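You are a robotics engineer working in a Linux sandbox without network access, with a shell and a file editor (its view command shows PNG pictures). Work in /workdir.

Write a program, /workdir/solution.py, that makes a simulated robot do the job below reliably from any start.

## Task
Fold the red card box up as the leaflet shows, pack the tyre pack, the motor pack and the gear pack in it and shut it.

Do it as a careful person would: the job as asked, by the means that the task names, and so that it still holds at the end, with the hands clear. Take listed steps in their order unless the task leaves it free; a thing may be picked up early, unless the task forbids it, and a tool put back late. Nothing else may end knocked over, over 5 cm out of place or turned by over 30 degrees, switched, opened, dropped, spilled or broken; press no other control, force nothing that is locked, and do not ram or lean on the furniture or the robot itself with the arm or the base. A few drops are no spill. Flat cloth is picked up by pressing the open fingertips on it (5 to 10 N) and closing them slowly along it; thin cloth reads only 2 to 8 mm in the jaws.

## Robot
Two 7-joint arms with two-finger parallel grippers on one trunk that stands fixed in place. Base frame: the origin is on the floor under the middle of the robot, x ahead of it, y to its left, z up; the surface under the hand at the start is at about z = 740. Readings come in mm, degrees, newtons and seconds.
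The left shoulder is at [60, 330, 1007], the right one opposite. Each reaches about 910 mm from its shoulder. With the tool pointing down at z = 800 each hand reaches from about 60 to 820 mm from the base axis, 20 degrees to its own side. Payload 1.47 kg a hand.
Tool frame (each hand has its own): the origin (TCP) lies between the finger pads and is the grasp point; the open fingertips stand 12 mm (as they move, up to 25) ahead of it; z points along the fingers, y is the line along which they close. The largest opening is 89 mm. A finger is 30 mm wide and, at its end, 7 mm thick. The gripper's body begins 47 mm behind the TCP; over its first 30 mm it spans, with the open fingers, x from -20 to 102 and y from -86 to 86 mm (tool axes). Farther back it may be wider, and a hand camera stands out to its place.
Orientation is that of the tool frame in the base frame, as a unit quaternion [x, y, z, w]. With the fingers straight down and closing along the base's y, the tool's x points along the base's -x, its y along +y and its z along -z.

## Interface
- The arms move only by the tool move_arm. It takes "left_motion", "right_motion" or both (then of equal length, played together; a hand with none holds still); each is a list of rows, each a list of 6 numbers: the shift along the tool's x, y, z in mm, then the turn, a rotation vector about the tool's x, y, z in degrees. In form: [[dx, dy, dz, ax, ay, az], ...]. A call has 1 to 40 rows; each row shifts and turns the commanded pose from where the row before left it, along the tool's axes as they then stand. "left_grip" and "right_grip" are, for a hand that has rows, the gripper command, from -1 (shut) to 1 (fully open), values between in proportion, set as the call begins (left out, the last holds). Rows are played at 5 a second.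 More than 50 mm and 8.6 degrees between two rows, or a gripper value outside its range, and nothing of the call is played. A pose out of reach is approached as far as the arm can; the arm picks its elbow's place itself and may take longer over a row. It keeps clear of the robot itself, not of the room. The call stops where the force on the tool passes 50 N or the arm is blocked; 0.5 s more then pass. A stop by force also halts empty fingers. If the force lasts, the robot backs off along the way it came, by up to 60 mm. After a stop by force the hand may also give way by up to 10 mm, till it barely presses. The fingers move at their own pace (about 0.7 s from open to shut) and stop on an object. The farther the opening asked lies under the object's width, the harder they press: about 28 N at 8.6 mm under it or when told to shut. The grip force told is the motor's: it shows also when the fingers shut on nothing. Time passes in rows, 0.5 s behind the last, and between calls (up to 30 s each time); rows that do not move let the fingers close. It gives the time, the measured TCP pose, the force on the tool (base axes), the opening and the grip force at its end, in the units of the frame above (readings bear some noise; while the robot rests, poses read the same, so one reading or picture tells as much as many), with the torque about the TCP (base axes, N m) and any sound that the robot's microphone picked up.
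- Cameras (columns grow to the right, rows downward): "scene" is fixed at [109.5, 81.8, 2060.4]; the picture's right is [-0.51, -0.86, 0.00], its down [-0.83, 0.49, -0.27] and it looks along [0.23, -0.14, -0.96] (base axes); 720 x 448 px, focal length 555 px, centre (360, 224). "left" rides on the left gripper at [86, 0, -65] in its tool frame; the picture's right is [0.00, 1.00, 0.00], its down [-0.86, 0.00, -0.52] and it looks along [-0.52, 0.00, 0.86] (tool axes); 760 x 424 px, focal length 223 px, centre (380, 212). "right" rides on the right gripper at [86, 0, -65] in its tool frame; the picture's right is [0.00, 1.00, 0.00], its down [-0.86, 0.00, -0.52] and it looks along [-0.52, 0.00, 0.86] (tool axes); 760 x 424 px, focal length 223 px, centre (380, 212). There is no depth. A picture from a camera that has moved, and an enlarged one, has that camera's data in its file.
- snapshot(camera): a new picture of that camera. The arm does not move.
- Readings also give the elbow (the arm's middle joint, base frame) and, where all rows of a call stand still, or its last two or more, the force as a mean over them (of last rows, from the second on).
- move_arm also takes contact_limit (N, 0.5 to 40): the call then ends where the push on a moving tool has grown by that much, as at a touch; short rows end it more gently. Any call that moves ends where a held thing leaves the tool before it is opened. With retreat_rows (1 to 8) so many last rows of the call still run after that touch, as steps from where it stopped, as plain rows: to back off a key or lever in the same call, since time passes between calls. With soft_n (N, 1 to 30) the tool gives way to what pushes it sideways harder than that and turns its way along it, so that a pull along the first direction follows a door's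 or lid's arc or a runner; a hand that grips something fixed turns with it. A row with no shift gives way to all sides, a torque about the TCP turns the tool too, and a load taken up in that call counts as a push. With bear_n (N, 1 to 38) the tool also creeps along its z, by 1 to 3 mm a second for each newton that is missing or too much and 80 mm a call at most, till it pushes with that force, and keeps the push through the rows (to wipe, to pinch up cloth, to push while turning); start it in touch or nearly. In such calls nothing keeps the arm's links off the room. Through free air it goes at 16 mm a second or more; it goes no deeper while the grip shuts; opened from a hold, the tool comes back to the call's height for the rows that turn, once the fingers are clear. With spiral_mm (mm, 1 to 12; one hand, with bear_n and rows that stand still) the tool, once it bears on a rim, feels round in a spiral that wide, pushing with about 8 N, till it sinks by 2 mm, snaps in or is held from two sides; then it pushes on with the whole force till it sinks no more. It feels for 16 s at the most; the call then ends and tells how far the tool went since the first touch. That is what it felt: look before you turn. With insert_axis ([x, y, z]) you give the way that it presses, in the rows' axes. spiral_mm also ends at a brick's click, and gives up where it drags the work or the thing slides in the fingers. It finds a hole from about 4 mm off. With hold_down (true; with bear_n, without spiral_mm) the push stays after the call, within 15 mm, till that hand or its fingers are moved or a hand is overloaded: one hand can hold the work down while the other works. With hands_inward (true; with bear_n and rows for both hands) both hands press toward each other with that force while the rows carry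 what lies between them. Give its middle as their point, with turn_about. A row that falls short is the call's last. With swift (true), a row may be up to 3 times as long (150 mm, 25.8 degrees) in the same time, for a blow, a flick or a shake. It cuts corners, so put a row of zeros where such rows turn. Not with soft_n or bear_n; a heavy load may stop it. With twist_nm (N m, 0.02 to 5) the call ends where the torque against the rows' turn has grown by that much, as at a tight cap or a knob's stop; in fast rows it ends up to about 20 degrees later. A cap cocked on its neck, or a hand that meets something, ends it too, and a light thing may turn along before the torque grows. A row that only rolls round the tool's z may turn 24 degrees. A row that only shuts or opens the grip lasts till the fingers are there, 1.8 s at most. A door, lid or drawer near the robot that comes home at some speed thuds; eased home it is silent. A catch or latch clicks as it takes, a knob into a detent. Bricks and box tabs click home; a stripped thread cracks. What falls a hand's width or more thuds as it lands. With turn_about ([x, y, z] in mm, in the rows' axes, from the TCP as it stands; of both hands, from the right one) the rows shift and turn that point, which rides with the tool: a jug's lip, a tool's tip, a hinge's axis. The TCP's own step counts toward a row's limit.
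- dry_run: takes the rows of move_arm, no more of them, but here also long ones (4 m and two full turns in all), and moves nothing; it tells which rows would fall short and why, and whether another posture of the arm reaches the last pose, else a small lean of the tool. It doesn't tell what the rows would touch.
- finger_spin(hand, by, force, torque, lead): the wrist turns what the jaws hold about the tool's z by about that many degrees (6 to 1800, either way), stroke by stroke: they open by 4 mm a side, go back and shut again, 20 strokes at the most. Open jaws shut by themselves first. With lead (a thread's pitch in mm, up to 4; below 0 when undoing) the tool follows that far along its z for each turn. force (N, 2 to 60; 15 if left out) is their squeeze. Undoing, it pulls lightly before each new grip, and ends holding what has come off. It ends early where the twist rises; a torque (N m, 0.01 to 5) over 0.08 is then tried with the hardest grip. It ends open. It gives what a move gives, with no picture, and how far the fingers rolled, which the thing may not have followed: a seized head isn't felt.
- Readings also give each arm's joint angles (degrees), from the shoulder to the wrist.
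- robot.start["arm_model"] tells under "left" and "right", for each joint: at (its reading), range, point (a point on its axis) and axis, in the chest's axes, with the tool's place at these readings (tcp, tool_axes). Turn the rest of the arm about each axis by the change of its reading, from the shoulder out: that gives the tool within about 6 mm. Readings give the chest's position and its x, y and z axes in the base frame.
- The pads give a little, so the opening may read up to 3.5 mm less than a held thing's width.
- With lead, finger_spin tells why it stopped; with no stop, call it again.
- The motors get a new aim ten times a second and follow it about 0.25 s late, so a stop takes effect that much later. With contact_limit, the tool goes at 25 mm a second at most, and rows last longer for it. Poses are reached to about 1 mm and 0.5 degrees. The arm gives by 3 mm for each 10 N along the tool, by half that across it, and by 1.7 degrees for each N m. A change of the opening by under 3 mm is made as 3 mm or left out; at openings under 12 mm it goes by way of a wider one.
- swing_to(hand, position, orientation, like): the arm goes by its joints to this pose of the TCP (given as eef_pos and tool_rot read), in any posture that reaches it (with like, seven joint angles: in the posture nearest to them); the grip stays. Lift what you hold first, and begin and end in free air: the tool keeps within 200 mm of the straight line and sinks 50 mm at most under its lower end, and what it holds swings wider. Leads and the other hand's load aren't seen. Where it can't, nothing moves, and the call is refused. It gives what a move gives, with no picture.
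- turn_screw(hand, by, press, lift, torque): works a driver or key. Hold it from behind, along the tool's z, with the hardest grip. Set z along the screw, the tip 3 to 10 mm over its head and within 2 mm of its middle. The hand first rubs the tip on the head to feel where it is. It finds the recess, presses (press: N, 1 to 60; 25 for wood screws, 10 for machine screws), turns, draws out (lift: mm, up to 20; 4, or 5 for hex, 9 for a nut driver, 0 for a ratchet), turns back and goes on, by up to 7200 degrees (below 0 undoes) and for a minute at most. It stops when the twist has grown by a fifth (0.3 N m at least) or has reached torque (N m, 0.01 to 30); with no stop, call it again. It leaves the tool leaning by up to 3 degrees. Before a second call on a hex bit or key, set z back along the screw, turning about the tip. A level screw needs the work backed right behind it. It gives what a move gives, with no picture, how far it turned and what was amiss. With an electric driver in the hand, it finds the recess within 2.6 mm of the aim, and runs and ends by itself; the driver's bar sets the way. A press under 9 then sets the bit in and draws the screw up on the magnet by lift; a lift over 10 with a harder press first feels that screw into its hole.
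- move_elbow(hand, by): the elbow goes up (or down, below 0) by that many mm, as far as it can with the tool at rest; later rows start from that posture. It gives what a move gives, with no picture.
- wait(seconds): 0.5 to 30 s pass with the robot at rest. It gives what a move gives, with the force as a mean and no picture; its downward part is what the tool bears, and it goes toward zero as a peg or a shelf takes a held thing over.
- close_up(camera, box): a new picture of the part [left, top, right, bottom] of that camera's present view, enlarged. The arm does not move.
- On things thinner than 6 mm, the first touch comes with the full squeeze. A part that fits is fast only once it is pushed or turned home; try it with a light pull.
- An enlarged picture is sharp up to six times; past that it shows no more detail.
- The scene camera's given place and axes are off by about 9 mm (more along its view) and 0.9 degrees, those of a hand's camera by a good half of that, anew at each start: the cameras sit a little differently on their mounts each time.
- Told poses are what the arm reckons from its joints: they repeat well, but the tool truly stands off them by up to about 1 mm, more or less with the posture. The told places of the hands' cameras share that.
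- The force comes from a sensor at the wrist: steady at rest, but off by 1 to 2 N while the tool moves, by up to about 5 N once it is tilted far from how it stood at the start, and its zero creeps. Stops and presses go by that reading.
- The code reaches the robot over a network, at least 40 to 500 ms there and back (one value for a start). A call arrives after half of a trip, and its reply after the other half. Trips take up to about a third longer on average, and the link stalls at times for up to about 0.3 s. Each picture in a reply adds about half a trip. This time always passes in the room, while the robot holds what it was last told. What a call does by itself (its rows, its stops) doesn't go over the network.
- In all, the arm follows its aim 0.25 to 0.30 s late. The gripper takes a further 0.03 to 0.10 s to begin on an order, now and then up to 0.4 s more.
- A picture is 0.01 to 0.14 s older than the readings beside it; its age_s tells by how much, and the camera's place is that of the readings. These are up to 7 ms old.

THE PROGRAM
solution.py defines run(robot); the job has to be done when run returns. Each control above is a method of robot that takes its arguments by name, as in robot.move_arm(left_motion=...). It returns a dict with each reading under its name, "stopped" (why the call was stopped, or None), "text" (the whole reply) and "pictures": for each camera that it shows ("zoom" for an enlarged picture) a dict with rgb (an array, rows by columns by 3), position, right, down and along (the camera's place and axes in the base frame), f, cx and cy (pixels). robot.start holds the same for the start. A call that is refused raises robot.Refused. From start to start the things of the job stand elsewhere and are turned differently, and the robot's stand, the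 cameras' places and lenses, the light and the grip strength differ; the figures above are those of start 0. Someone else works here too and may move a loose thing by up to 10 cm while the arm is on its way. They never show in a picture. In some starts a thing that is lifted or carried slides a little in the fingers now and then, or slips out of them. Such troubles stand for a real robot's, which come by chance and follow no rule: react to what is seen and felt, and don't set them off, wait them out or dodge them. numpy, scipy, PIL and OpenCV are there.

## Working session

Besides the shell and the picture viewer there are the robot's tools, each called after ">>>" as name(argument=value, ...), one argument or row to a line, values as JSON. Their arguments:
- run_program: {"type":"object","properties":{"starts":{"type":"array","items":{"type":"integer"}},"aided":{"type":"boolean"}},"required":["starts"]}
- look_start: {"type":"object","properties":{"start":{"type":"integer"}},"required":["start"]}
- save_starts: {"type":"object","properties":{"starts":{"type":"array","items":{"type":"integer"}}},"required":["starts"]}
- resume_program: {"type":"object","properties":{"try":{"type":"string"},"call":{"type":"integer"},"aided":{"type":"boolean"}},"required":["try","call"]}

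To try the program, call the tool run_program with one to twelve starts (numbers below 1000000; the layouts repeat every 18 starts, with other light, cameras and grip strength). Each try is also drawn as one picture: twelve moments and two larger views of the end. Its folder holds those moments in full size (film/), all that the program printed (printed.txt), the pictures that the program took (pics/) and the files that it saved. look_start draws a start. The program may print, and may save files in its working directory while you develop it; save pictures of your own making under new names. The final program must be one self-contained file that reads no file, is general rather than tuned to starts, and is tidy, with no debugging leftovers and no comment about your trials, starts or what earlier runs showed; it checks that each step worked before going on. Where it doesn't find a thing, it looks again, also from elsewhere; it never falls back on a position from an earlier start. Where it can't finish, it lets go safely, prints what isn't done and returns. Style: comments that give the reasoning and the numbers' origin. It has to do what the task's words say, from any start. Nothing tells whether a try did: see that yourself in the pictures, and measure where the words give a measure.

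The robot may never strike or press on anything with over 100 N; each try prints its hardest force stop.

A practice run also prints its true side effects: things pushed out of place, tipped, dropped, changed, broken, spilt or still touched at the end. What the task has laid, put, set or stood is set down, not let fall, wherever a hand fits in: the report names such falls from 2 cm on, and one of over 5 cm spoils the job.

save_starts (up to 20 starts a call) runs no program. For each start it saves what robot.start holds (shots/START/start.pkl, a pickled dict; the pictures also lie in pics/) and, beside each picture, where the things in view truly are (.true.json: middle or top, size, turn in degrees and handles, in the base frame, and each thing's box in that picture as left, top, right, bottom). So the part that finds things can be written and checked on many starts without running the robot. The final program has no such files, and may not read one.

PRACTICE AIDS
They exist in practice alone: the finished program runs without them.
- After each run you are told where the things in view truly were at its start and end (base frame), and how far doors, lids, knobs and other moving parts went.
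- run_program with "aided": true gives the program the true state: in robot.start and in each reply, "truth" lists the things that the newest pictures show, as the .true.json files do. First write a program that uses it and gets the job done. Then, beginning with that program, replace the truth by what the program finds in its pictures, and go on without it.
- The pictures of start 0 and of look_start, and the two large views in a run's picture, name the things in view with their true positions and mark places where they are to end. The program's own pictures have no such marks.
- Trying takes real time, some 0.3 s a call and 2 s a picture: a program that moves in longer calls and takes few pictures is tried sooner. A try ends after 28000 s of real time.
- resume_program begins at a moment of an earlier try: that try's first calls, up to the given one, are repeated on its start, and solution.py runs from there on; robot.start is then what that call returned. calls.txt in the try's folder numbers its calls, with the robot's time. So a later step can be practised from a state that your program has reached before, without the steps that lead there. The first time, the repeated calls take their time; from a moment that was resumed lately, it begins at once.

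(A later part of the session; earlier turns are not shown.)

```bash
cd /workdir && sed -n 268,500p src/e_job.py
```

```text
        pack = self.with_room(seen.like(pack))
        arm.move(hold.pose(pack, 140), gap=span + 20, still=3)
        # By feel: the hand may meet what stands near, or the pack, if it was moved meanwhile.
        touched = arm.push(hold.pose(pack, 35), 4) or arm.touch(35, 4)
        if not touched:
            arm.grip(span - 10)       # the full squeeze comes at 8.6 mm under its length
        if touched or not hold.has(pack):
            arm.grip(span + 20)
            raise Failed("the fingers missed it")
        return pack

    def carry(self, hold, pack, route, floor=0):
        """Carry a pack through a route's places, low in case it slips, and set it down at
        the last by touch. If something is felt there too early, it is taken back."""
        def goes_along(poses):
            return all(not arm.play(arm.split(pose, 25, 8) + [pose]) and hold.has(pack)
                       for pose in poses)

        self.failures.append((pack, hold))    # till it has worked
        # The sense of its turns is settled before the closer look: the hold was chosen for it.
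        arm, stops = hold.arm, [place.like(pack) for place in route]
        pack = self.take(hold, pack)
        places = [pack] + [pack._replace(x=stop.x, y=stop.y, yaw=stop.yaw) for stop in stops]
        way = []
        for start, end in zip(places, places[1:]):
            height = self.carrying_height(start, end)
            way += [hold.pose(start, height), hold.pose(end, height)]
        # One on its side tips over from 27 degrees on, and then sinks by 13 mm.
        tilt = 40 if pack.is_too_tall() and pack.size[0] > pack.size[1] else 0
        trouble, result = None, route[-1]
        if not goes_along(way):
            trouble = "the hand was stopped on its way" if hold.has(pack) else "it slipped"
        elif arm.push(hold.pose(places[-1], floor + 16, tilt), 4) and hold.has(pack):
            trouble, result = "its place is not free", pack
            goes_along(way[::-1])
        if hold.has(pack):
            arm.play([arm.aim] * 2)    # come to rest, so that the touch is felt
            arm.touch(arm.aim.position[2] - hold.pose(pack, -4, tilt).position[2], 3)
        arm.grip(pack.size[0] + 6)
        arm.rise(CLEAR)
        x, y, _ = arm.aim.position + 20 * arm.aim.axes[:, 2]
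        self.packs[pack.name] = result._replace(x=x, y=y)
        if trouble:
            raise Failed(trouble)
        self.failures.pop()

    def carrying_height(self, start, end):
        """Just over what stands on this stretch: walls are 43 mm high, packs and the tray 24."""
        way = np.linspace((start.x, start.y), (end.x, end.y), 12)
        swept = [start._replace(x=x, y=y, size=(100, 80, 0)).footprint() for x, y in way]
        stretch = np.any(swept, 0) & self.obstacles(start.name)
        return 48 if (stretch & footprint(self.box)).any() else 32 if stretch.any() else 12


class Job(Bench):
    """The leaflet's steps."""

    def pin(self, arm, frame, point, camera, lean, force=25):
        """Hold the card down on the table with the shut fingertips, the wrist leaning out of
        the other hand's way. The force is about twice the push that the friction must bear."""
        pose = frame.pose((*point, CARD + 10), camera, lean)
        arm.hover(pose)
        arm.grip(0)
        if arm.push(pose, 8):
            raise Failed(f"the {arm.hand} hand met something on its way down")
        arm.press(force)

    # ---- step 2: the sides

    def side_edge(self, side, camera):
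        return Edge(self.box.frame(side), (HALF_X, 0), 0, WALL, camera)

    def fold_side(self, side, worker, camera=FRONT, holder_camera=FRONT):
        """Held at 150 degrees it springs back to square; the arm yields by 7 more."""
        name, holder = SIDE_NAME[side] + " side", self.arms[-worker.side]

        def act():
            self.clear_away(area(self.box.frame(side), 0, 170, -70, 70))
            holder.rest()
            worker.hover(self.side_edge(side, camera).start())
            # In line with the push, so that the blank does not turn.
            self.pin(holder, self.box.frame(side), (-30, 0), holder_camera, (-25, 0), 30)
            self.recheck(worker)
            edge = self.side_edge(side, camera)
            if self.box[name] < 42:    # too low for the shut tips to get behind it
                lift_edge(worker, edge)
            overbend(worker, edge, 157, 15)

        # The floor's corners push the ears outward a little as the side goes over.
        choices = {name: range(0, 111, 10), **{f"{SIDE_NAME[side]} {end} ear": range(0, -41, -10)
                                               for end in ("front", "back")}}
        self.attempt(f"folding the {name}", worker, act, choices, lambda: self.box[name] > 75)

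    def fold_first_side(self):
        """A flat blank cannot be gripped, so one side is folded where the blank lies:
        the one that the hands reach best and that has bare table beside it."""
        options = []
        headings = product((FRONT, BACK), repeat=2)
        for side, worker, (camera, other) in product(SIDE_NAME, self.arms.values(), headings):
            frame, edge = self.box.frame(side), self.side_edge(side, camera)
            holding = frame.pose((-30, 0, CARD), other, (-25, 0))
            margin = min(worker.margin(edge.start(), edge.pose(-30, CLEAR)),
                         self.arms[-worker.side].margin(holding, holding.moved(CLEAR * UP)))
            lacking = np.sum(area(frame, 60, 150, -25, 25) & ~self.bare)
            own_side = -worker.side * frame.axes[1, 0]    # else the arms would cross
            options.append((margin + 30 * own_side - lacking, side, worker.side, camera, other))
        _, side, hand, camera, other = max(options)
        self.fold_side(side, self.arms[hand], camera, other)
        return side

    def sliding_way(self, goal):
        """The box's states on a way to the goal that bends toward the robot as far as
        it must to keep the card off whatever stands on the table; and the cells it sweeps."""
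        start, turned = self.box, wrap(goal["yaw"] - self.box["yaw"])
        count = 4 + int(abs(turned) / 8)
        ways = []
        for bend in range(0, 81, 10):
            states = []
            for part in np.linspace(0, 1, count + 1):
                yaw = start["yaw"] + part * turned
                middle = start.middle() + part * (goal.middle() - start.middle())
                middle -= bend * abs(sin(180 * part)) ** 0.5 * X
                x, y, _ = middle - MIDDLE_Y * heading(yaw + 90)
                states.append(start.changed({"x": x, "y": y, "yaw": yaw}))
            covered = [footprint(state) for state in states]
            ways.append((np.sum(grown(np.any(covered[1:], 0), 10) & self.blocked()) + bend / 10,
                         bend, states, grown(np.any(covered, 0), 12)))
        return min(ways)[2:]

    def slide_to(self, goal):
        """Slide and turn the box to a place by a raised side wall, in several grips if
        one wrist cannot turn that far."""
        sides = [side for side, word in SIDE_NAME.items() if self.box[word + " side"] > 60]
        lean = -35 if self.box["floor"] > 10 else 0    # the hand leans less than a tipped box
        for _ in range(6):
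            if self.box.is_near(goal, 12, 4):
                return
            self.clear_away(self.sliding_way(goal)[1])
            states, options = self.sliding_way(goal)[0], []
            for arm, side, camera in product(self.arms.values(), sides, (FRONT, BACK)):
                poses = [wall_grip(state, side, lean, camera) for state in states]
                count = arm.chain.follows([poses[0].moved(CLEAR * UP)] + poses) - 1
                options.append((count, -arm.side * poses[-1].position[1], arm.side, side, camera))
            count, _, hand, side, camera = max(options)
            if count < 2:
                break
            arm = self.arms[hand]

            def act():
                self.take_wall(arm, side, lean, camera)
                arm.move([wall_grip(state, side, lean, camera) for state in states[1:count]],
                         step=15, angle=5, holding=True)
                self.box = states[count - 1]

            self.attempt("sliding the box", arm, act, {}, lambda: True)
        raise GiveUp("the box could not be brought in front of the robot")

    def make_room(self, spot):
        """Bring the box back to its spot if it has strayed, and the packs away from it."""
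        if not self.box.is_near(spot, 25, 8):
            self.slide_to(spot)
        self.clear_away(self.work_area(self.box))

    def take_wall(self, arm, side, lean, camera=FRONT):
        """Take the box by a raised side wall."""
        self.arms[-arm.side].rest()
        arm.hover(wall_grip(self.box, side, lean, camera).drawn_back(45))
        self.recheck(arm)
        pinch_card(arm, wall_grip(self.box, side, lean, camera), 30)

    # ---- steps 3 and 6: the ears

    def fold_ear(self, side, end):
        """Take the ear between the pads and twist it round its crease, to 145 degrees,
        from which it springs back to square."""
        worker, holder = self.arms[side], self.arms[-side]
        name = f"{SIDE_NAME[side]} {'front' if end < 0 else 'back'} ear"
        # An ear that got away half-way lies red on red. The open jaws cover 27 degrees
        # to either side, so further tries feel for it.
        held, starts = [], deque((self.box[name], 25, 60))

        def grip(angle):
            return ear_grip(self.box.frame(side), end, self.box[SIDE_NAME[side] + " side"], angle)

        def act():
            self.make_room(self.spot)
            start = starts[0]
            worker.hover(grip(start))
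            self.pin(holder, self.box.frame(-side), (30, 20 if end < 0 else -15),
                     BACK if end < 0 else FRONT, (15, -25 * end))
            self.recheck(worker)
            starts.rotate(-1)
            pinch_card(worker, grip(start), 36)
            worker.move([grip(angle) for angle in np.linspace(start, 145, 22)[1:]], holding=True)
            worker.wait(SET_TIME)
            worker.move([grip(angle) for angle in np.linspace(145, 85, 9)[1:]])
            # Seen from above, a folded ear is red on red; the jaws tell that it came along.
            if worker.gap > 1.5:
                held.append(name)
                self.box[name] = 86

        self.attempt(f"folding the {name}", worker, act, {}, lambda: held, tries=6)

    # ---- steps 4 and 5: the front wall

    def start_front(self):
        """Tip the box onto its front crease: 45 degrees leave the front panels standing
        off the table by about 18, enough for a finger to go under them."""
        def act():
            self.make_room(self.spot)
            self.take_wall(self.right, 1, 20)
            poses = [wall_grip(self.box.changed({"floor": -angle}), 1, 20, lift=min(2, angle / 10))
                     for angle in range(0, 46, 5)]
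            self.right.move(poses[1:], holding=True)
            self.right.wait(3)
            self.right.move(poses[-2::-1], holding=True)

        self.attempt("starting the front wall", self.right, act, {"front": range(0, 41, 5)},
                     lambda: self.box["front"] > 11)

    def fold_front(self):
        """Stand the front wall up and lock its inner half over the ears."""
        # The three panels' angles with the tabs in their slots, and once they have been raised.
        locked = {"front": 89, "top": 80, "inner": 99}
        sprung_back = {"front": 52, "top": 55, "inner": 27}

        def act():
            self.make_room(self.spot)
            self.right.hover(front_pose(self.box.frame(), -150, 90, 70, -1, 30))
            self.pin(self.left, self.box.frame(-1), (30, 20), BACK, (15, 25))
            self.recheck(self.right)
            if self.box["front"] < 40:
                raise_front(self.right, self.box.frame())
```

```bash
cd /workdir && cat src/a_base.py src/b_model.py; cat sum.sh; cat dev/sab5.py
```

```text
"""Fold the red card box as its leaflet shows, pack the three packs and shut it.

Units are mm, degrees and newtons. The box frame has its origin on the table under
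the middle of the box's floor, x toward its right side and y toward its lid.

Folded card springs back to about 0.5 of the angle it was bent to, and to 0.6 of it
when it is held there for ten seconds. So each panel is bent well past its place
and held, while the other hand pins the blank to the table. The hand cameras find
the box before every step and check the step afterwards.
"""
from collections import deque, namedtuple
from itertools import product, starmap

import cv2
import numpy as np
from numpy.linalg import norm
from scipy.optimize import least_squares
from scipy.spatial.transform import Rotation

TABLE = 740.0    # height of the table top, from the robot's description
OPEN = 88.8      # the jaws' largest opening, as it reads
CLEAR = 190      # TCP height that passes over the half-open lid (140 mm)
BODY = 70        # the gripper's body stays above this while the fingers take a pack
SET_TIME = 10    # seconds for which a bent crease is held


class GiveUp(Exception):
    """The job cannot go on; the text says why."""


class Failed(Exception):
    """One try at a step went wrong; the step may be tried again."""


# ------------------------------------------------------------------ geometry

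def vec(*values):
    return np.array(values, float)


def sin(angle):
    return np.sin(np.radians(angle))


def cos(angle):
    return np.cos(np.radians(angle))


def wrap(angle, period=360):
    return (angle + period / 2) % period - period / 2


def heading(angle):
    return vec(cos(angle), sin(angle), 0)


def turn(rotation_vector):
    return cv2.Rodrigues(np.radians(np.asarray(rotation_vector, float)))[0]


def rotation_vector(matrix):
    return Rotation.from_matrix(matrix).as_rotvec(degrees=True)


X, Y, UP = np.eye(3)

# Where a hand's camera points, as a heading in the frame of the side worked on.
OUTWARD, BACK, INWARD, FRONT = 0, 90, 180, 270


def fingertip(gap=0.0, finger=0):
    """A pad's end (finger = +-1), or the point between both, in the tool frame.

    The fingers swing on 55 mm links, so their tips stand from 12 mm (open) to
    25 mm (nearly shut) ahead of the TCP.
    """
    return vec(0, finger * gap / 2, np.sqrt(55 ** 2 - (gap / 2 - 9) ** 2) - 29.8)


class Pose(namedtuple("Pose", "position axes")):
    """A tool pose in the base frame."""

    def moved(self, shift):
        return Pose(self.position + shift, self.axes)

    def drawn_back(self, distance):
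        return self.moved(-distance * self.axes[:, 2])


class Frame:
    """Axes on the table. With side = -1 they are mirrored in x, so that one
    description of a move serves the right and the left half of the box."""

    def __init__(self, x, y, yaw, side=1):
        self.origin = vec(x, y, TABLE)
        self.mirror = vec(1, side, 1)
        self.axes = turn(yaw * UP) * vec(side, 1, 1)

    def point(self, local):
        return self.origin + np.asarray(local, float) @ self.axes.T

    def local(self, point):
        return (point - self.origin) @ self.axes

    def pose(self, point, camera, lean=(0, 0), at=fingertip()):
        """The pose that puts the tool's point `at` on `point`, fingers down, with
        the camera toward a heading and the wrist leaning by (x, y) degrees."""
        upright = np.column_stack([heading(camera), heading(camera - 90), -UP])
        axes = self.axes @ turn((-lean[1], lean[0], 0)) @ upright * self.mirror
        return Pose(self.point(point) - axes @ (at * self.mirror), axes)

    def view(self, eye, camera, slant=0):
        """The pose that puts the hand's camera, told to ride at (86, 0, -65), at `eye`.
        The fingers hide the picture's lower part; a lean of 16 degrees centres the rest
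        on the point below the camera, and `slant` turns it from there toward the fingers."""
        lean = (slant - 16) * heading(camera)
        return self.pose(eye, camera, lean, at=vec(86, 0, -65))

    def touched(self, pose, at):
        """Where the tool's point `at` is in this frame."""
        return self.local(pose.position + pose.axes @ (at * self.mirror))


# ------------------------------------------------------------------- the box

# Measured on pictures of the flat blank; the creases lie in the card's mid-plane.
CARD = 3.0
HALF_X, HALF_Y = 86.5, 61.6      # the floor, to its creases
WALL = 41.2                      # height of the walls
EAR_Y, WING_X = 58.3, 82.3       # creases of the ears and of the lid's wings
LID_Y, FLAP_Y = 102.8, 215.6     # creases of the lid and of its flap
MIDDLE_Y = 48                    # the flat blank reaches from y = -151 to 248
TABS = 2                         # on the inner front wall; each clicks into its slot
SIDE_NAME = {1: "right", -1: "left"}


class Panel:
    """A piece of the blank: its outline when flat, and the crease that joins it
    to its parent, given as a point on it and the direction away from the parent.
    `rim` holds points every 4 mm along the outline, for matching it with pictures."""

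    def __init__(self, parent, crease, away, outline):
        self.parent, self.crease, self.axis = parent, crease, np.cross(away, UP)
        self.outline = np.array([(x, y, 0) for x, y in outline], float)
        points, tangents = [], []
        for start, end in zip(self.outline, np.roll(self.outline, -1, 0)):
            count = int(norm(end - start) / 4)
            points += [start + (end - start) * (k + 1) / (count + 1) for k in range(count)]
            tangents += [(end - start) / norm(end - start)] * count
        self.rim, self.tangents = np.array(points), np.array(tangents)
        area = cv2.contourArea(self.outline[:, :2].astype(np.float32), oriented=True)
        self.outward = np.cross(self.tangents, UP) * np.sign(area)


def make_panels():
    """All panels by name, each after its parent. The blank is symmetric in x."""
    def whole(half):
        return half + [(-x, y) for x, y in reversed(half)]

    panels = {
        "floor": Panel(None, HALF_Y * Y, -Y, whole([(HALF_X, -HALF_Y), (HALF_X, HALF_Y)])),
        "front": Panel("floor", -HALF_Y * Y, -Y, whole([(86, -HALF_Y), (88, -68), (88, -102.8)])),
        "top": Panel("front", -102.8 * Y, -Y, whole([(83.5, -102.8), (83.3, -109.2)])),
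        "inner": Panel("top", -109.2 * Y, -Y, whole([
            (83.3, -109.2), (80.7, -148.2), (67, -148.2), (65, -151), (31, -151), (29, -148.2)])),
        "back": Panel("floor", HALF_Y * Y, Y, whole([(HALF_X, HALF_Y), (HALF_X, LID_Y)])),
        "lid": Panel("back", LID_Y * Y, Y, whole([(WING_X, LID_Y), (WING_X, FLAP_Y)])),
        "flap": Panel("lid", FLAP_Y * Y, Y, whole([(77, FLAP_Y), (65.5, 248.2)])),
    }
    halves = (
        ("side", "floor", HALF_X * X, X,
         [(HALF_X, -EAR_Y), (127.4, -EAR_Y), (127.4, EAR_Y), (HALF_X, EAR_Y)]),
        ("front ear", "{} side", -EAR_Y * Y, -Y,
         [(90, -EAR_Y), (90, -111), (115.5, -111), (125.4, -91), (125.4, -EAR_Y)]),
        ("back ear", "{} side", EAR_Y * Y, Y,
         [(90, EAR_Y), (90, 106.4), (115.5, 106.4), (125.4, 86.5), (125.4, EAR_Y)]),
        ("wing", "lid", WING_X * X, X,
         [(WING_X, 108.5), (88, 110.5), (93.5, 114), (100.3, 120.5), (107.5, 131.3), (114.8, 146),
          (114.8, 196), (WING_X, 209)]),
    )
    for (side, word), (name, parent, crease, away, outline) in product(SIDE_NAME.items(), halves):
        mirror = vec(side, 1, 1)
        panels[f"{word} {name}"] = Panel(parent.format(word), crease * mirror, away * mirror,
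                                         [(side * x, y) for x, y in outline])
    return panels


PANELS = make_panels()


class Box(dict):
    """The box's state: "x", "y", "yaw" and each panel's fold angle. The angle of
    "floor" is its tilt about the back crease; the back wall's counts from the table."""

    def __missing__(self, name):
        return 0.0

    def changed(self, changes):
        return Box({**self, **changes})

    def frame(self, side=1):
        return Frame(self["x"], self["y"], self["yaw"], side)

    def toward(self, goal, part, floor):
        """The box that part of the way to another place, its floor at a tilt."""
        return self.changed({"x": self["x"] + part * (goal["x"] - self["x"]),
                             "y": self["y"] + part * (goal["y"] - self["y"]),
                             "yaw": self["yaw"] + part * wrap(goal["yaw"] - self["yaw"]),
                             "floor": floor})

    def is_near(self, goal, distance, angle):
        return (norm(goal.middle() - self.middle()) < distance
                and abs(wrap(goal["yaw"] - self["yaw"])) < angle)

    def placements(self):
        """For each panel, the rotation and shift from the flat blank to the base frame."""
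        frame = self.frame()
        placed = {None: (frame.axes, frame.origin + CARD / 2 * UP)}
        for name, panel in PANELS.items():
            rotation, shift = placed[None if name == "back" else panel.parent]
            folded = rotation @ turn(panel.axis * self[name])
            placed[name] = folded, shift + (rotation - folded) @ panel.crease
        del placed[None]
        return placed

    def outlines(self):
        """Each panel's corners in the base frame."""
        return [PANELS[name].outline @ rotation.T + shift
                for name, (rotation, shift) in self.placements().items()]

    def outside(self, name, x, y):
        """The box-frame point on a panel's outer face that is at (x, y) when flat."""
        rotation, shift = self.placements()[name]
        return self.frame().local(rotation @ vec(x, y, -CARD / 2) + shift)

    def middle(self):
        """The middle of the flat blank, on the table."""
        return self.frame().point((0, MIDDLE_Y, 0))

    def faces(self, eye):
        """Like placements, for the side of the card that is turned toward the eye."""
        faces = {}
        for name, (rotation, shift) in self.placements().items():
            normal = rotation[:, 2]
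            faces[name] = rotation, shift + normal * np.sign(normal @ (eye - shift)) * CARD / 2
        return faces


#!/bin/bash
# sum.sh NNN: what went wrong in each try of a batch
cd /workdir; for r in $(ls -d runs/$1_* | sort -t t -k3 -n); do echo "${r#runs/}: $(grep -a '!!\|poor\|stop \|heard\|end t\|Error' $r/log.txt | grep -v 'heard click, click$\|row [1-6] .*left the tool' | sed -E 's/ +/ /g; s/stopped in row//; s/; the commanded.*//' | cut -c1-${2:-110} | tr '\n' '|')"; done
# the box is moved behind the program's back before three of its steps
_run5 = run; _R = [None]
_st5 = Job.steps
def _shove(job):
    keep = Box(job.box); r = _R[0]
    a = r.uniform(0, 360); d = r.uniform(40, 90)
    goal = job.box.changed({'x': keep['x'] + abs(d * cos(a)) * .5, 'y': keep['y'] + d * sin(a), 'yaw': keep['yaw'] + r.uniform(-25, 25)})
    job.slide_to(goal); _log('!! shoved by', vec(*[job.box[k] - keep[k] for k in PLACE])); job.box = keep
def _st6(job):
    names = [n for n, _ in _st5(job)]
    chosen = [names[i] for i in _R[0].choice(range(2, len(names) - 4), 1)] + [names[i] for i in _R[0].choice(range(len(names) - 4, len(names) - 1), 2, replace=False)]
    for name, f in _st5(job):
        yield name, (lambda f=f, name=name: (_log('!!', name), _shove(job), f())) if name in chosen else f
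Job.steps = _st6
def run(robot):
    _R[0] = np.random.default_rng(int(robot.start['pictures']['left']['rgb'].sum()))
    _run5(robot)
```

```bash
cd /workdir && cat src/c_arms.py src/d_moves.py
```

```text
# ---------------------------------------------------------------------- arms

class Chain:
    """An arm's kinematics, to choose postures well inside the joints' ranges."""

    def __init__(self, start, hand):
        model = start["arm_model"][hand]
        chest, origin = np.array(start["chest axes"]).T, np.array(start["chest position"])
        self.zero, self.limits = np.array(model["at"]), np.array(model["range"])
        self.points = np.array(model["point"]) @ chest.T + origin
        self.axes = np.array(model["axis"]) @ chest.T
        self.axes /= norm(self.axes, axis=1)[:, None]
        self.tool = Pose(chest @ model["tcp"] + origin, chest @ np.array(model["tool_axes"]).T)

    def forward(self, joints):
        """The tool's pose, and each joint's point and axis."""
        rotation, shift, points, axes = np.eye(3), np.zeros(3), [], []
        for point, axis, angle in zip(self.points, self.axes, joints - self.zero):
            points.append(rotation @ point + shift)
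            axes.append(rotation @ axis)
            rotation = rotation @ turn(axis * angle)
            shift = points[-1] - rotation @ point
        tool = Pose(rotation @ self.tool.position + shift, rotation @ self.tool.axes)
        return tool, np.array(points), np.array(axes)

    def solve(self, pose, swivel):
        """Joint angles for a pose with the third joint fixed, or None. Damped Newton
        steps from an elbow-up posture; a turn of one radian counts as 200 mm."""
        joints, free = vec(35, 25, swivel, 110, 0, 50, 0), [0, 1, 3, 4, 5, 6]
        for _ in range(60):
            tool, points, axes = self.forward(joints)
            twist = np.radians(rotation_vector(pose.axes @ tool.axes.T))
            error = np.r_[pose.position - tool.position, 200 * twist]
            if norm(error) < 0.1:
                return wrap(joints)
            jacobian = np.c_[np.cross(axes, tool.position - points), 200 * axes].T[:, free]
            step = np.linalg.solve(jacobian.T @ jacobian + 25 * np.eye(6), jacobian.T @ error)
            step = np.degrees(step)
            joints[free] += step * min(1, 15 / np.abs(step[:5]).max())
        return None

    def posture(self, pose):
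        """(margin, joints): the posture with the most room to any joint's limit.
        Room beyond 25 degrees is not worth turning the elbow out for."""
        best = (-np.inf, None)
        for swivel in (0, 20, -20, 40, -40):
            joints = self.solve(pose, swivel)
            if joints is not None:
                room = np.minimum(joints - self.limits[:, 0], self.limits[:, 1] - joints).min()
                margin = min(room, 25) - 0.05 * abs(swivel)
                if margin > best[0]:
                    best = (margin, joints)
                if room > 23:
                    break
        return best

    def follows(self, poses):
        """How many of the poses the arm can pass through before a joint nears its limit,
        or the wrist would have to unwind by a full turn."""
        roll = None
        for count, pose in enumerate(poses):
            margin, joints = self.posture(pose)
            if margin < 12 or (roll is not None and abs(joints[6] - roll) > 90):
                return count
            roll = joints[6]
        return len(poses)


class Arm:
    """One arm, moved to absolute poses. `aim` follows the pose last commanded,
    from which the tool stands off under load."""

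    STIFF_ACROSS = 1.45    # N/mm, measured at the fingertips

    def __init__(self, robot, hand):
        self.robot, self.hand = robot, hand
        self.side = 1 if hand == "right" else -1
        self.chain = Chain(robot.start, hand)
        self.camera = Camera()
        self.clicks = 0
        self.read(robot.start)
        self.aim = self.pose
        self.pressing = False

    def read(self, reply):
        self.reply = reply
        self.clicks += str(reply.get("heard")).count("click")
        axes = Rotation.from_quat(reply[self.hand + "_tool_rot"]).as_matrix()
        self.pose = Pose(vec(*reply[self.hand + "_eef_pos"]), axes)
        self.force = vec(*reply[self.hand + "_ft_force"])
        self.gap = reply[self.hand + "_finger_gap"]
        self.joints = vec(*reply[self.hand + "_joint angles"])

    def snapshot(self):
        return View(self.robot.snapshot(camera=self.hand)["pictures"][self.hand], self.camera)

    def margin(self, *poses):
        return min(self.chain.posture(pose)[0] for pose in poses)

    def swing(self, pose):
        """Go through free air by the joints, into a posture with room to work."""
        joints = self.chain.posture(pose)[1]
        if joints is None:
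            raise Failed(f"the {self.hand} hand cannot reach its place")
        try:
            self.read(self.robot.swing_to(
                hand=self.hand, position=pose.position.tolist(), like=joints.tolist(),
                orientation=Rotation.from_matrix(pose.axes).as_quat().tolist()))
        except self.robot.Refused as refusal:
            raise Failed(f"the {self.hand} arm cannot swing there: {refusal}")
        self.aim = pose
        if self.reply["stopped"] or norm(self.pose.position - pose.position) > 5:
            self.aim = self.pose
            raise Failed(f"the {self.hand} arm was stopped on its way")

    def play(self, poses, gap=None, **options):
        """One call of move_arm through the poses; returns why it stopped, if so."""
        rows = []
        for pose in poses:
            shift = (pose.position - self.aim.position) @ self.aim.axes
            rows.append(np.r_[shift, rotation_vector(self.aim.axes.T @ pose.axes)].tolist())
            self.aim = pose
        options[self.hand + "_motion"] = rows
        if gap is not None:
            options[self.hand + "_grip"] = float(np.clip(2 * gap / OPEN - 1, -1, 1))
        self.read(self.robot.move_arm(**options))
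        # A row that is out of reach ends the call too, though that is not told as a stop.
        short = "out of reach" in self.reply["text"]
        stopped = "its way is out of reach" if short else self.reply["stopped"]
        if stopped:
            self.aim = self.pose
        return stopped

    def split(self, way, step, angle):
        """Poses along straight lines, at most `step` mm and `angle` degrees apart."""
        poses, last = [], self.aim
        for goal in [way] if isinstance(way, Pose) else way:
            shift, twist = goal.position - last.position, rotation_vector(last.axes.T @ goal.axes)
            count = int(max(norm(shift) / step, norm(twist) / angle) + 0.999) or 1
            poses += [Pose(last.position + shift * part, last.axes @ turn(twist * part))
                      for part in np.arange(1, count + 1) / count]
            last = goal
        return poses

    def move(self, way, gap=None, step=40, angle=8.3, still=1, holding=False):
        """Go to a pose or through several; `still` rows at the end let the arm and
        the fingers settle, and make the force reading a mean. With `holding`, the
        move fails if the jaws lose what they hold. Rows stay under the robot's limits
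        of 50 mm and 8.6 degrees, and calls under its 40 rows."""
        poses = self.split(way, step, angle)
        poses += poses[-1:] * still
        while poses:
            batch, poses = poses[:40], poses[40:]
            stopped = self.play(batch, gap)
            if stopped and "left the tool" in stopped and not holding:
                # Card that springs out from between the pads ends the call: go on.
                nearest = np.argmin([norm(p.position - self.aim.position) for p in batch])
                poses = self.split(batch[min(nearest + 1, len(batch) - 1):], step, angle) + poses
            elif stopped:
                raise Failed(f"the {self.hand} hand was stopped: {stopped}")
        if norm(self.pose.position - self.aim.position) > 30:    # more than 45 N would bend it
            self.aim = self.pose
            raise Failed(f"the {self.hand} hand fell short of its aim")

    def grip(self, gap):
        self.move(self.aim, gap=gap, still=3)

    def wait(self, seconds):
        self.read(self.robot.wait(seconds=seconds))

    def push(self, way, limit, step=5):
        """Move till the force has grown by `limit`; tells whether it did."""
        poses = self.split(way, step, 8)
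        return bool(self.play(poses + poses[-1:] * 2, contact_limit=limit))

    def touch(self, depth, force=2):
        """Sink by up to `depth` till the tool meets something; tells whether it did."""
        return self.push(self.aim.moved(-depth * UP), force, 2)

    def press(self, force):
        """Keep pushing straight down on what lies just below, till this hand moves again.
        A leaning tool gives unevenly, so it is shifted till it no longer drags the box."""
        zero, sideways = self.force, np.zeros(3)
        self.pressing = True
        for _ in range(3):
            # 1.7 N/mm is a little over the stiffness, so the shift does not overshoot.
            self.play([self.aim.moved(sideways / 1.7)] * 6, bear_n=force, hold_down=True,
                      insert_axis=(-UP @ self.aim.axes).tolist())
            sideways = (self.force - zero) * (1, 1, 0)
            if norm(sideways) < 2.5:
                break
        if (self.force - zero)[2] < force / 2:
            raise Failed(f"the {self.hand} hand found nothing to press on")

    def rise(self, height):
        """Take off any push, then go straight up till the TCP is at this height."""
        if self.pressing:    # the robot has moved the aim by itself: take it up afresh
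            self.pressing = False
            self.play([self.aim.moved(30 * UP)] * 3)
            self.aim = self.pose
        if self.aim.position[2] < TABLE + height:
            self.move(self.aim.moved((TABLE + height - self.aim.position[2]) * UP))

    def hover(self, pose):
        """Come to stand over a pose, above all that is on the table."""
        self.rise(CLEAR)
        self.swing(pose.moved(max(0, TABLE + CLEAR - pose.position[2]) * UP))

    def rest(self):
        """Wait at the arm's own side, out of the other hand's way and view."""
        pose = Frame(340, 0, -90, self.side).pose((380, 0, 260), INWARD)
        if norm(self.aim.position - pose.position) > 20:
            self.hover(pose)


# ------------------------------------------------- the hands' moves on the card

class Edge:
    """A flat panel as the hand that folds it meets it: a point on its crease, the
    heading from there to its free edge, and the distance to that edge."""

    GAP = 34    # with a lean of 10 degrees the idle finger is 6 mm up, clear of the card

    def __init__(self, frame, crease, away, length, camera):
        self.frame, self.crease, self.away = frame, vec(*crease, 0), heading(away)
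        self.length, self.camera = length, camera
        outer = np.sign(heading(camera - 90) @ self.away)
        self.pad = fingertip(self.GAP, outer)
        self.nail = fingertip() - 5 * outer * Y    # the shut tips' side toward the crease

    def pose(self, out, up, lean=10, at=None):
        point = self.crease + out * self.away + up * UP
        return self.frame.pose(point, self.camera, lean * self.away, self.pad if at is None else at)

    def start(self):
        return self.pose(self.length + 6, 6)

    def place(self, arm):
        """How far out from the crease and how high the working pad is."""
        point = self.frame.touched(arm.pose, self.pad) - self.crease
        return point @ self.away, point[2]


def lift_edge(arm, edge):
    """Stand a flat panel up. No finger fits under it, so the outer finger's rubber
    pad is pushed against its cut edge and carries it round by friction. That leaves
    it some 25 degrees up; a second pass gets the tip well under it and pushes on."""
    length, away = edge.length, edge.frame.axes @ edge.away
    arm.move(edge.start(), gap=edge.GAP)
    zero = arm.force
    if not arm.touch(12):
        raise Failed("no table was felt beside the panel")
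    level, raised = edge.place(arm)[1] - 0.5, False
    for push in (11, 11, 13, 13, 15, 15):    # the crease resists with about 5 N
        out, up = length - push / 1.6, level - 0.7
        arm.move(edge.pose(length + 6, level), step=5)
        for _ in range(4):
            arm.move(edge.pose(out, up), step=5, still=2)
            force = arm.force - zero
            under = edge.place(arm)[0] < length - 7    # the tip has slid beneath the panel
            if force @ away > push - 1.5 or under:
                break
            out -= min(6, (push - force @ away) / arm.STIFF_ACROSS)
            up += np.clip((force[2] - 2.5) / 5, -1, 0.5)    # keep the tip down on the table
        # Up along the edge's own arc; the push eases as the panel's spring takes over.
        radius = edge.place(arm)[0]
        arm.move([edge.pose(radius * cos(a) + (out - radius) * min(1, (75 - a) / 35),
                            up + 0.95 * radius * sin(a)) for a in range(7, 50, 7)], step=8, still=2)
        carried = (arm.force - zero) @ away > 1.5    # the raised panel pushes back
        if carried and (raised or under):
            # On to 6 or 8 mm past the crease, which bends the panel a little over square.
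            arm.push([edge.pose(0, 0.68 * length), edge.pose(-0.2 * length, 0.68 * length)], 14)
            arm.move([edge.pose(length / 2, length + 12), edge.pose(length + 27, length + 12)],
                     step=12)
            return
        raised = carried
        arm.move([edge.pose(length + 8, 0.7 * length), edge.start()], step=12, still=0)
    raise Failed("the panel's edge slid off the pad")


def overbend(arm, edge, angle, lean):
    """Push a half-raised panel over to an angle with the shut tips, and hold it.
    They come from outside its edge, bear 7 mm inside it, and ease it back at the end."""
    def behind(a, radius):
        return edge.pose(radius * cos(a) + CARD / 2 * sin(a),
                         CARD / 2 + radius * sin(a) - CARD / 2 * cos(a), lean, edge.nail)

    length = edge.length
    arm.move(edge.pose(length + 27, length + 12), gap=0, still=2)
    approach = [behind(25, length + 9), behind(33, length - 2), behind(45, length - 5)]
    sweep = [behind(a, length - 7) for a in (*range(60, angle - 9, 10), angle - 5, angle)]
    arm.move(approach + sweep, step=10)
    arm.wait(SET_TIME)
    arm.move([behind(a, length - 5) for a in range(angle - 20, 69, -20)]
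             + [edge.pose(30, 90, lean, edge.nail)], still=0)


def ear_grip(frame, end, side_angle, angle):
    """The pose that holds the front (end = -1) or back ear at a fold angle, 33 mm from
    its crease and 24 mm up: there the 30 mm wide fingers clear the side wall."""
    slant = 90 - side_angle
    point = turn((0, slant, 0)) @ vec(-33 * sin(angle), end * (EAR_Y + 33 * cos(angle)), 24)
    camera = FRONT - angle if end < 0 else BACK + angle
    return frame.pose(point + (HALF_X, 0, CARD / 2), camera, (slant, 0))


def pinch_card(arm, pose, gap):
    """Come down over a single thickness of card and shut the jaws on it."""
    arm.move(pose.drawn_back(45), gap=gap, still=2)
    if arm.push(pose, 6):
        raise Failed("a finger came down on the card's edge")
    arm.grip(0)
    if not 1.5 < arm.gap < 5:
        raise Failed(f"the jaws read {arm.gap} mm where the card should be")


def let_go_card(arm):
    arm.grip(25)
    arm.move(arm.aim.drawn_back(60), still=0)


def wall_grip(box, side, lean, camera=FRONT, lift=0):
    """The pose that holds a side wall by its middle, the tips 17 mm over the floor. The box
    may be tipped onto its back crease ("floor" above 0) or its front crease, and the hand
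    tips with it."""
    tilt, slant = box["floor"], 90 - box[SIDE_NAME[side] + " side"]
    pivot = vec(0, np.sign(tilt) * HALF_Y, CARD / 2)
    point = vec(HALF_X + 17 * sin(slant), 8, CARD / 2 + 17)
    point = pivot + turn((-tilt, 0, 0)) @ (point - pivot) + lift * UP
    return box.frame(side).pose(point, camera, (0, lean + tilt))


def front_pose(frame, y, z, gap, finger, lean):
    """A pad (-1 the front one, 1 the rear one) at (y, z) on the box's middle line."""
    return frame.pose((0, y, z), INWARD, (0, -lean), fingertip(gap, finger))


def raise_front(arm, frame):
    """Slide the front finger under the slightly raised front panels and stand them up.
    It bears 72 mm out along their 89 mm, so that all three creases give; the jaws are wide
    and the hand leans, which keeps the rear finger above the card."""
    def under(a):
        return front_pose(frame, -HALF_Y - 72 * cos(a) - 2 * sin(a),
                          CARD / 2 + 72 * sin(a) - 2 * cos(a), 70, -1, 35)

    arm.move([front_pose(frame, y, z, 70, -1, 35) for y, z in ((-165, 90), (-160, 6), (-136, 6))],
             gap=70, still=0)
    arm.move([under(a) for a in range(10, 96, 5)], step=10)
    arm.wait(SET_TIME)
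    arm.move([under(a) for a in range(80, 39, -10)] + [front_pose(frame, -150, 60, 70, -1, 35)],
             step=20, still=0)


def roll_front(arm, frame):
    """Roll the inner wall over the ears and press its tabs into the floor's slots.

    The rear fingertip pushes the panels over and down while the front finger comes
    to lie against the outer wall. The jaws then close by steps as the hand rights
    itself, which folds the inner wall flat against the ears. The tip's way is an arc
    round the wall's top, at y = -62 and z = 43; the finished wall is 9 mm thick.
    """
    arm.clicks = 0
    arm.move([front_pose(frame, y, z, 46, 1, 47) for y, z in ((-150, 75), (-135, 55))], gap=46)
    arm.move([front_pose(frame, y, z, 46, 1, 47) for y, z in
              ((-110, 62), (-90, 70), (-68, 73), (-52, 70), (-40, 62), (-32, 49))], step=6)
    # The last two steps open a little and slide down, to press next to the tabs.
    for gap, lean, y, z in ((41, 40, -62, 15), (35, 33, -62, 15), (29, 27, -62, 15),
                            (23, 20, -62, 15), (27, 14, -63, 10), (27, 0, -63, 5)):
        arm.move(front_pose(frame, y, z, gap, -1, lean), gap=gap, step=6, angle=3, still=2)
    arm.move(front_pose(frame, -63, 5, 9, -1, 0), gap=0, step=6, still=3)
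    for lean in (5, 10, 0, -5, 5, 10, 0):    # rocking brings the tabs over their slots
        if arm.clicks >= TABS:
            break
        arm.move(front_pose(frame, -63, 5, 9, -1, lean), angle=3, still=2)
    arm.move(front_pose(frame, -63, 5, 9, -1, 0), angle=3)
    arm.grip(40)
    if arm.clicks < TABS:
        raise Failed("the tabs were not heard to click")


class Hold(namedtuple("Hold", "arm camera lean")):
    """A way to hold a pack: the arm, its camera's heading in the pack's frame, and how
    far its wrist leans away from the camera's side."""

    def pose(self, pack, bottom=0, tilt=0):
        """The pose with the pads 13 mm down on the pack's ends."""
        lean = -(self.lean + tilt) * heading(self.camera)
        point = (0, pack.aside, bottom + pack.size[2] - 13)
        return pack.frame().pose(point, self.camera, lean, fingertip(pack.size[0]))

    def has(self, pack):
        return abs(self.arm.gap - pack.size[0] + 1.5) < 4    # the pads give by up to 3.5 mm
```

```bash
cd /workdir && ls runs | grep '^064'; ./sum.sh 064 160; for r in runs/064_*30030*; do ls $r | head -30; grep -an '!!' $r/log.txt; done
```

```text
064_start30026
064_start30027
064_start30030
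064_start30031
064_start30032
064_start30033
064_start30026: [286] !! fold the back wall|[301] !! shoved by [ 32.7 45.2 -12.1]|[303] !! folding the back wall: the box is not where it was|[456] !! put the tyre pack in|[471] !! shoved by [ 11.5 -46.4 -15.3]|[549] !! put the motor pack in|[564] !! shoved by [ 30.8 40.7 -15.7]|[588] !! packing the motor pack: its place is not free|[594] poor fit 0.31 402 28 256 err [-17.1 5.1 -0.1]|[640] !! packing the gear pack: the fingers missed it|[708] end t=1435 FINAL flap=86 lid=93 back=87 fron=89 inne=97|
064_start30027: [128] !! fold the right front ear|[143] !! shoved by [ 15.2 -37.5 -8.7]|[151] !! folding the right front ear: the box is not where it was|[159] poor fit 0.35 477 -34 262 err [-0. 5.6 1.4]|[465] !! put the tyre pack in|[480] !! shoved by [19.6 29.5 9.8]|[504] !! packing the tyre pack: its place is not free|[549] !! put the motor pack in|[564] !! shoved by [ 19.5 58.1 -13.1]|[588] !! packing the motor pack: its place is not free|[694] end t=1501 FINAL back=87 fron=89 inne=96 lid=93 flap=86|
064_start30030: [387] !! stand the box up|[402] !! shoved by [ 40.2 -34.2 -7.9]|[404] poor fit 0.01 364 6 269 err [-39.6 34.5 8.1]|[404] !! standing the box on its floor: the box is not where it was|[409] poor fit 0.15 370 -4 260 err [-33.6 24.9 -0.6]|[439] !! put the tyre pack in|[454] !! shoved by [ 16.3 -73. -21. ]|[467] heard thud|[478] poor fit 0.00 392 -1 270 err [149.3 -52.4 5.3]|[478] poor fit 0.15 866 59 235 err [623.2 7.8 -30.1]|[483] poor fit 0.00 392 -1 270 err [149.3 -52.4 5.3]|[483] poor fit 0.08 869 7 321 err [625.8 -44.6 56.2]|[488] poor fit 0.00 392 -1 270 err [149.3 -52.4 5.3]|[488] poor fit 0.12 870 56 228 err [627. 4.4 -37.3]|[488] !! Stopped: the box is no longer to be seen as it should be. Not done: put the tyre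 pack in, put the motor pack in, put the gear pack in, shut the lid.|[488] end t=1040 FINAL inne=98 fron=89 back=47 lid=1 flap=47|
064_start30031: [180] !! lock the front wall|[195] !! shoved by [41.8 15.6 -4.8]|[203] !! locking the front wall: the box is not where it was|[211] poor fit 0.35 411 14 264 err [-51. 3.2 -0.8]|[510] !! packing the tyre pack: it slipped|[536] !! put the motor pack in|[551] !! shoved by [28. -9.2 -6.1]|[575] !! packing the motor pack: its place is not free|[581] poor fit 0.16 404 -6 265 err [-9.3 2.9 1.5]|[620] !! put the gear pack in|[635] !! shoved by [ 25.2 -30.4 -8.3]|[659] !! packing the gear pack: its place is not free|[665] poor fit 0.01 393 10 270 err [-19.6 40.8 8.5]|[741] end t=1506 FINAL back=87 lid=93 flap=86 fron=89 inne=98|
064_start30032: [197] !! lock the front wall|[212] !! shoved by [ 21.5 -22.7 -0.1]|[219] poor fit 0.16 503 12 256 err [ 11.9 40.5 -13.6]|[219] !! locking the front wall: the box is not where it was|[227] poor fit 0.08 464 -12 270 err [-27.4 16.8 -0.5]|[460] !! put the tyre pack in|[475] !! shoved by [ 7.5 72.8 7.5]|[483] !! packing the tyre pack: the fingers missed it|[490] poor fit 0.19 456 10 278 err [ 6.6 -61.7 -0.4]|[529] !! put the motor pack in|[544] !! shoved by [ 13.8 59.2 -12.2]|[568] !! packing the motor pack: its place is not free|[674] end t=1408 FINAL inne=98 fron=89 back=87 lid=93 flap=86|
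064_start30033: [297] !! fold the flap|[312] !! shoved by [ 6.4 -46.4 11. ]|[319] poor fit 0.52 350 -45 280 err [ 0.4 2.8 -1. ]|[319] !! folding the flap: the box is not where it was|[329] poor fit 0.50 347 -48 281 err [ 1.9 -2.8 0.5]|[342] poor fit 0.34 332 -1 271 err [-7.8 -1.6 0.7]|[475] !! put the tyre pack in|[490] !! shoved by [ 22.4 -69. -10.8]|[514] !! packing the tyre pack: its place is not free|[520] poor fit 0.04 401 -17 264 err [-7. 14.6 9.3]|[559] !! put the motor pack in|[563] !! sliding the box: a finger came down on the card's edge|[574] !! sliding the box: a finger came down on the card's edge|[585] !! sliding the box: a finger came down on the card's edge|[596] !! sliding the box: a finger came down on the card's edge|[607] !! sliding the box: a finger came down on the card's edge|[629] !! Stopped: the box could not be brought in front of the robot. Not done: put the motor pack in, put the gear pack in, shut the lid.|[629] end t=1261 FINAL lid=-0 back=40 flap=49 fron=89 inne=97|
calls.txt
film
film.png
log.txt
pics
printed.txt
solution.py
state_000.b64
state_030.b64
state_113.b64
state_138.b64
state_163.b64
state_180.b64
state_219.b64
state_244.b64
state_269.b64
state_286.b64
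state_317.b64
state_352.b64
state_402.b64
state_454.b64
trace.txt
56:[387] !! stand the box up
59:[402] !! shoved by [ 40.2 -34.2  -7.9]
62:[404] !! standing the box on its floor: the box is not where it was
69:[439] !! put the tyre pack in
72:[454] !! shoved by [ 16.3 -73.  -21. ]
83:[488] !! Stopped: the box is no longer to be seen as it should be. Not done: put the tyre pack in, put the motor pack in, put the gear pack in, shut the lid.
```

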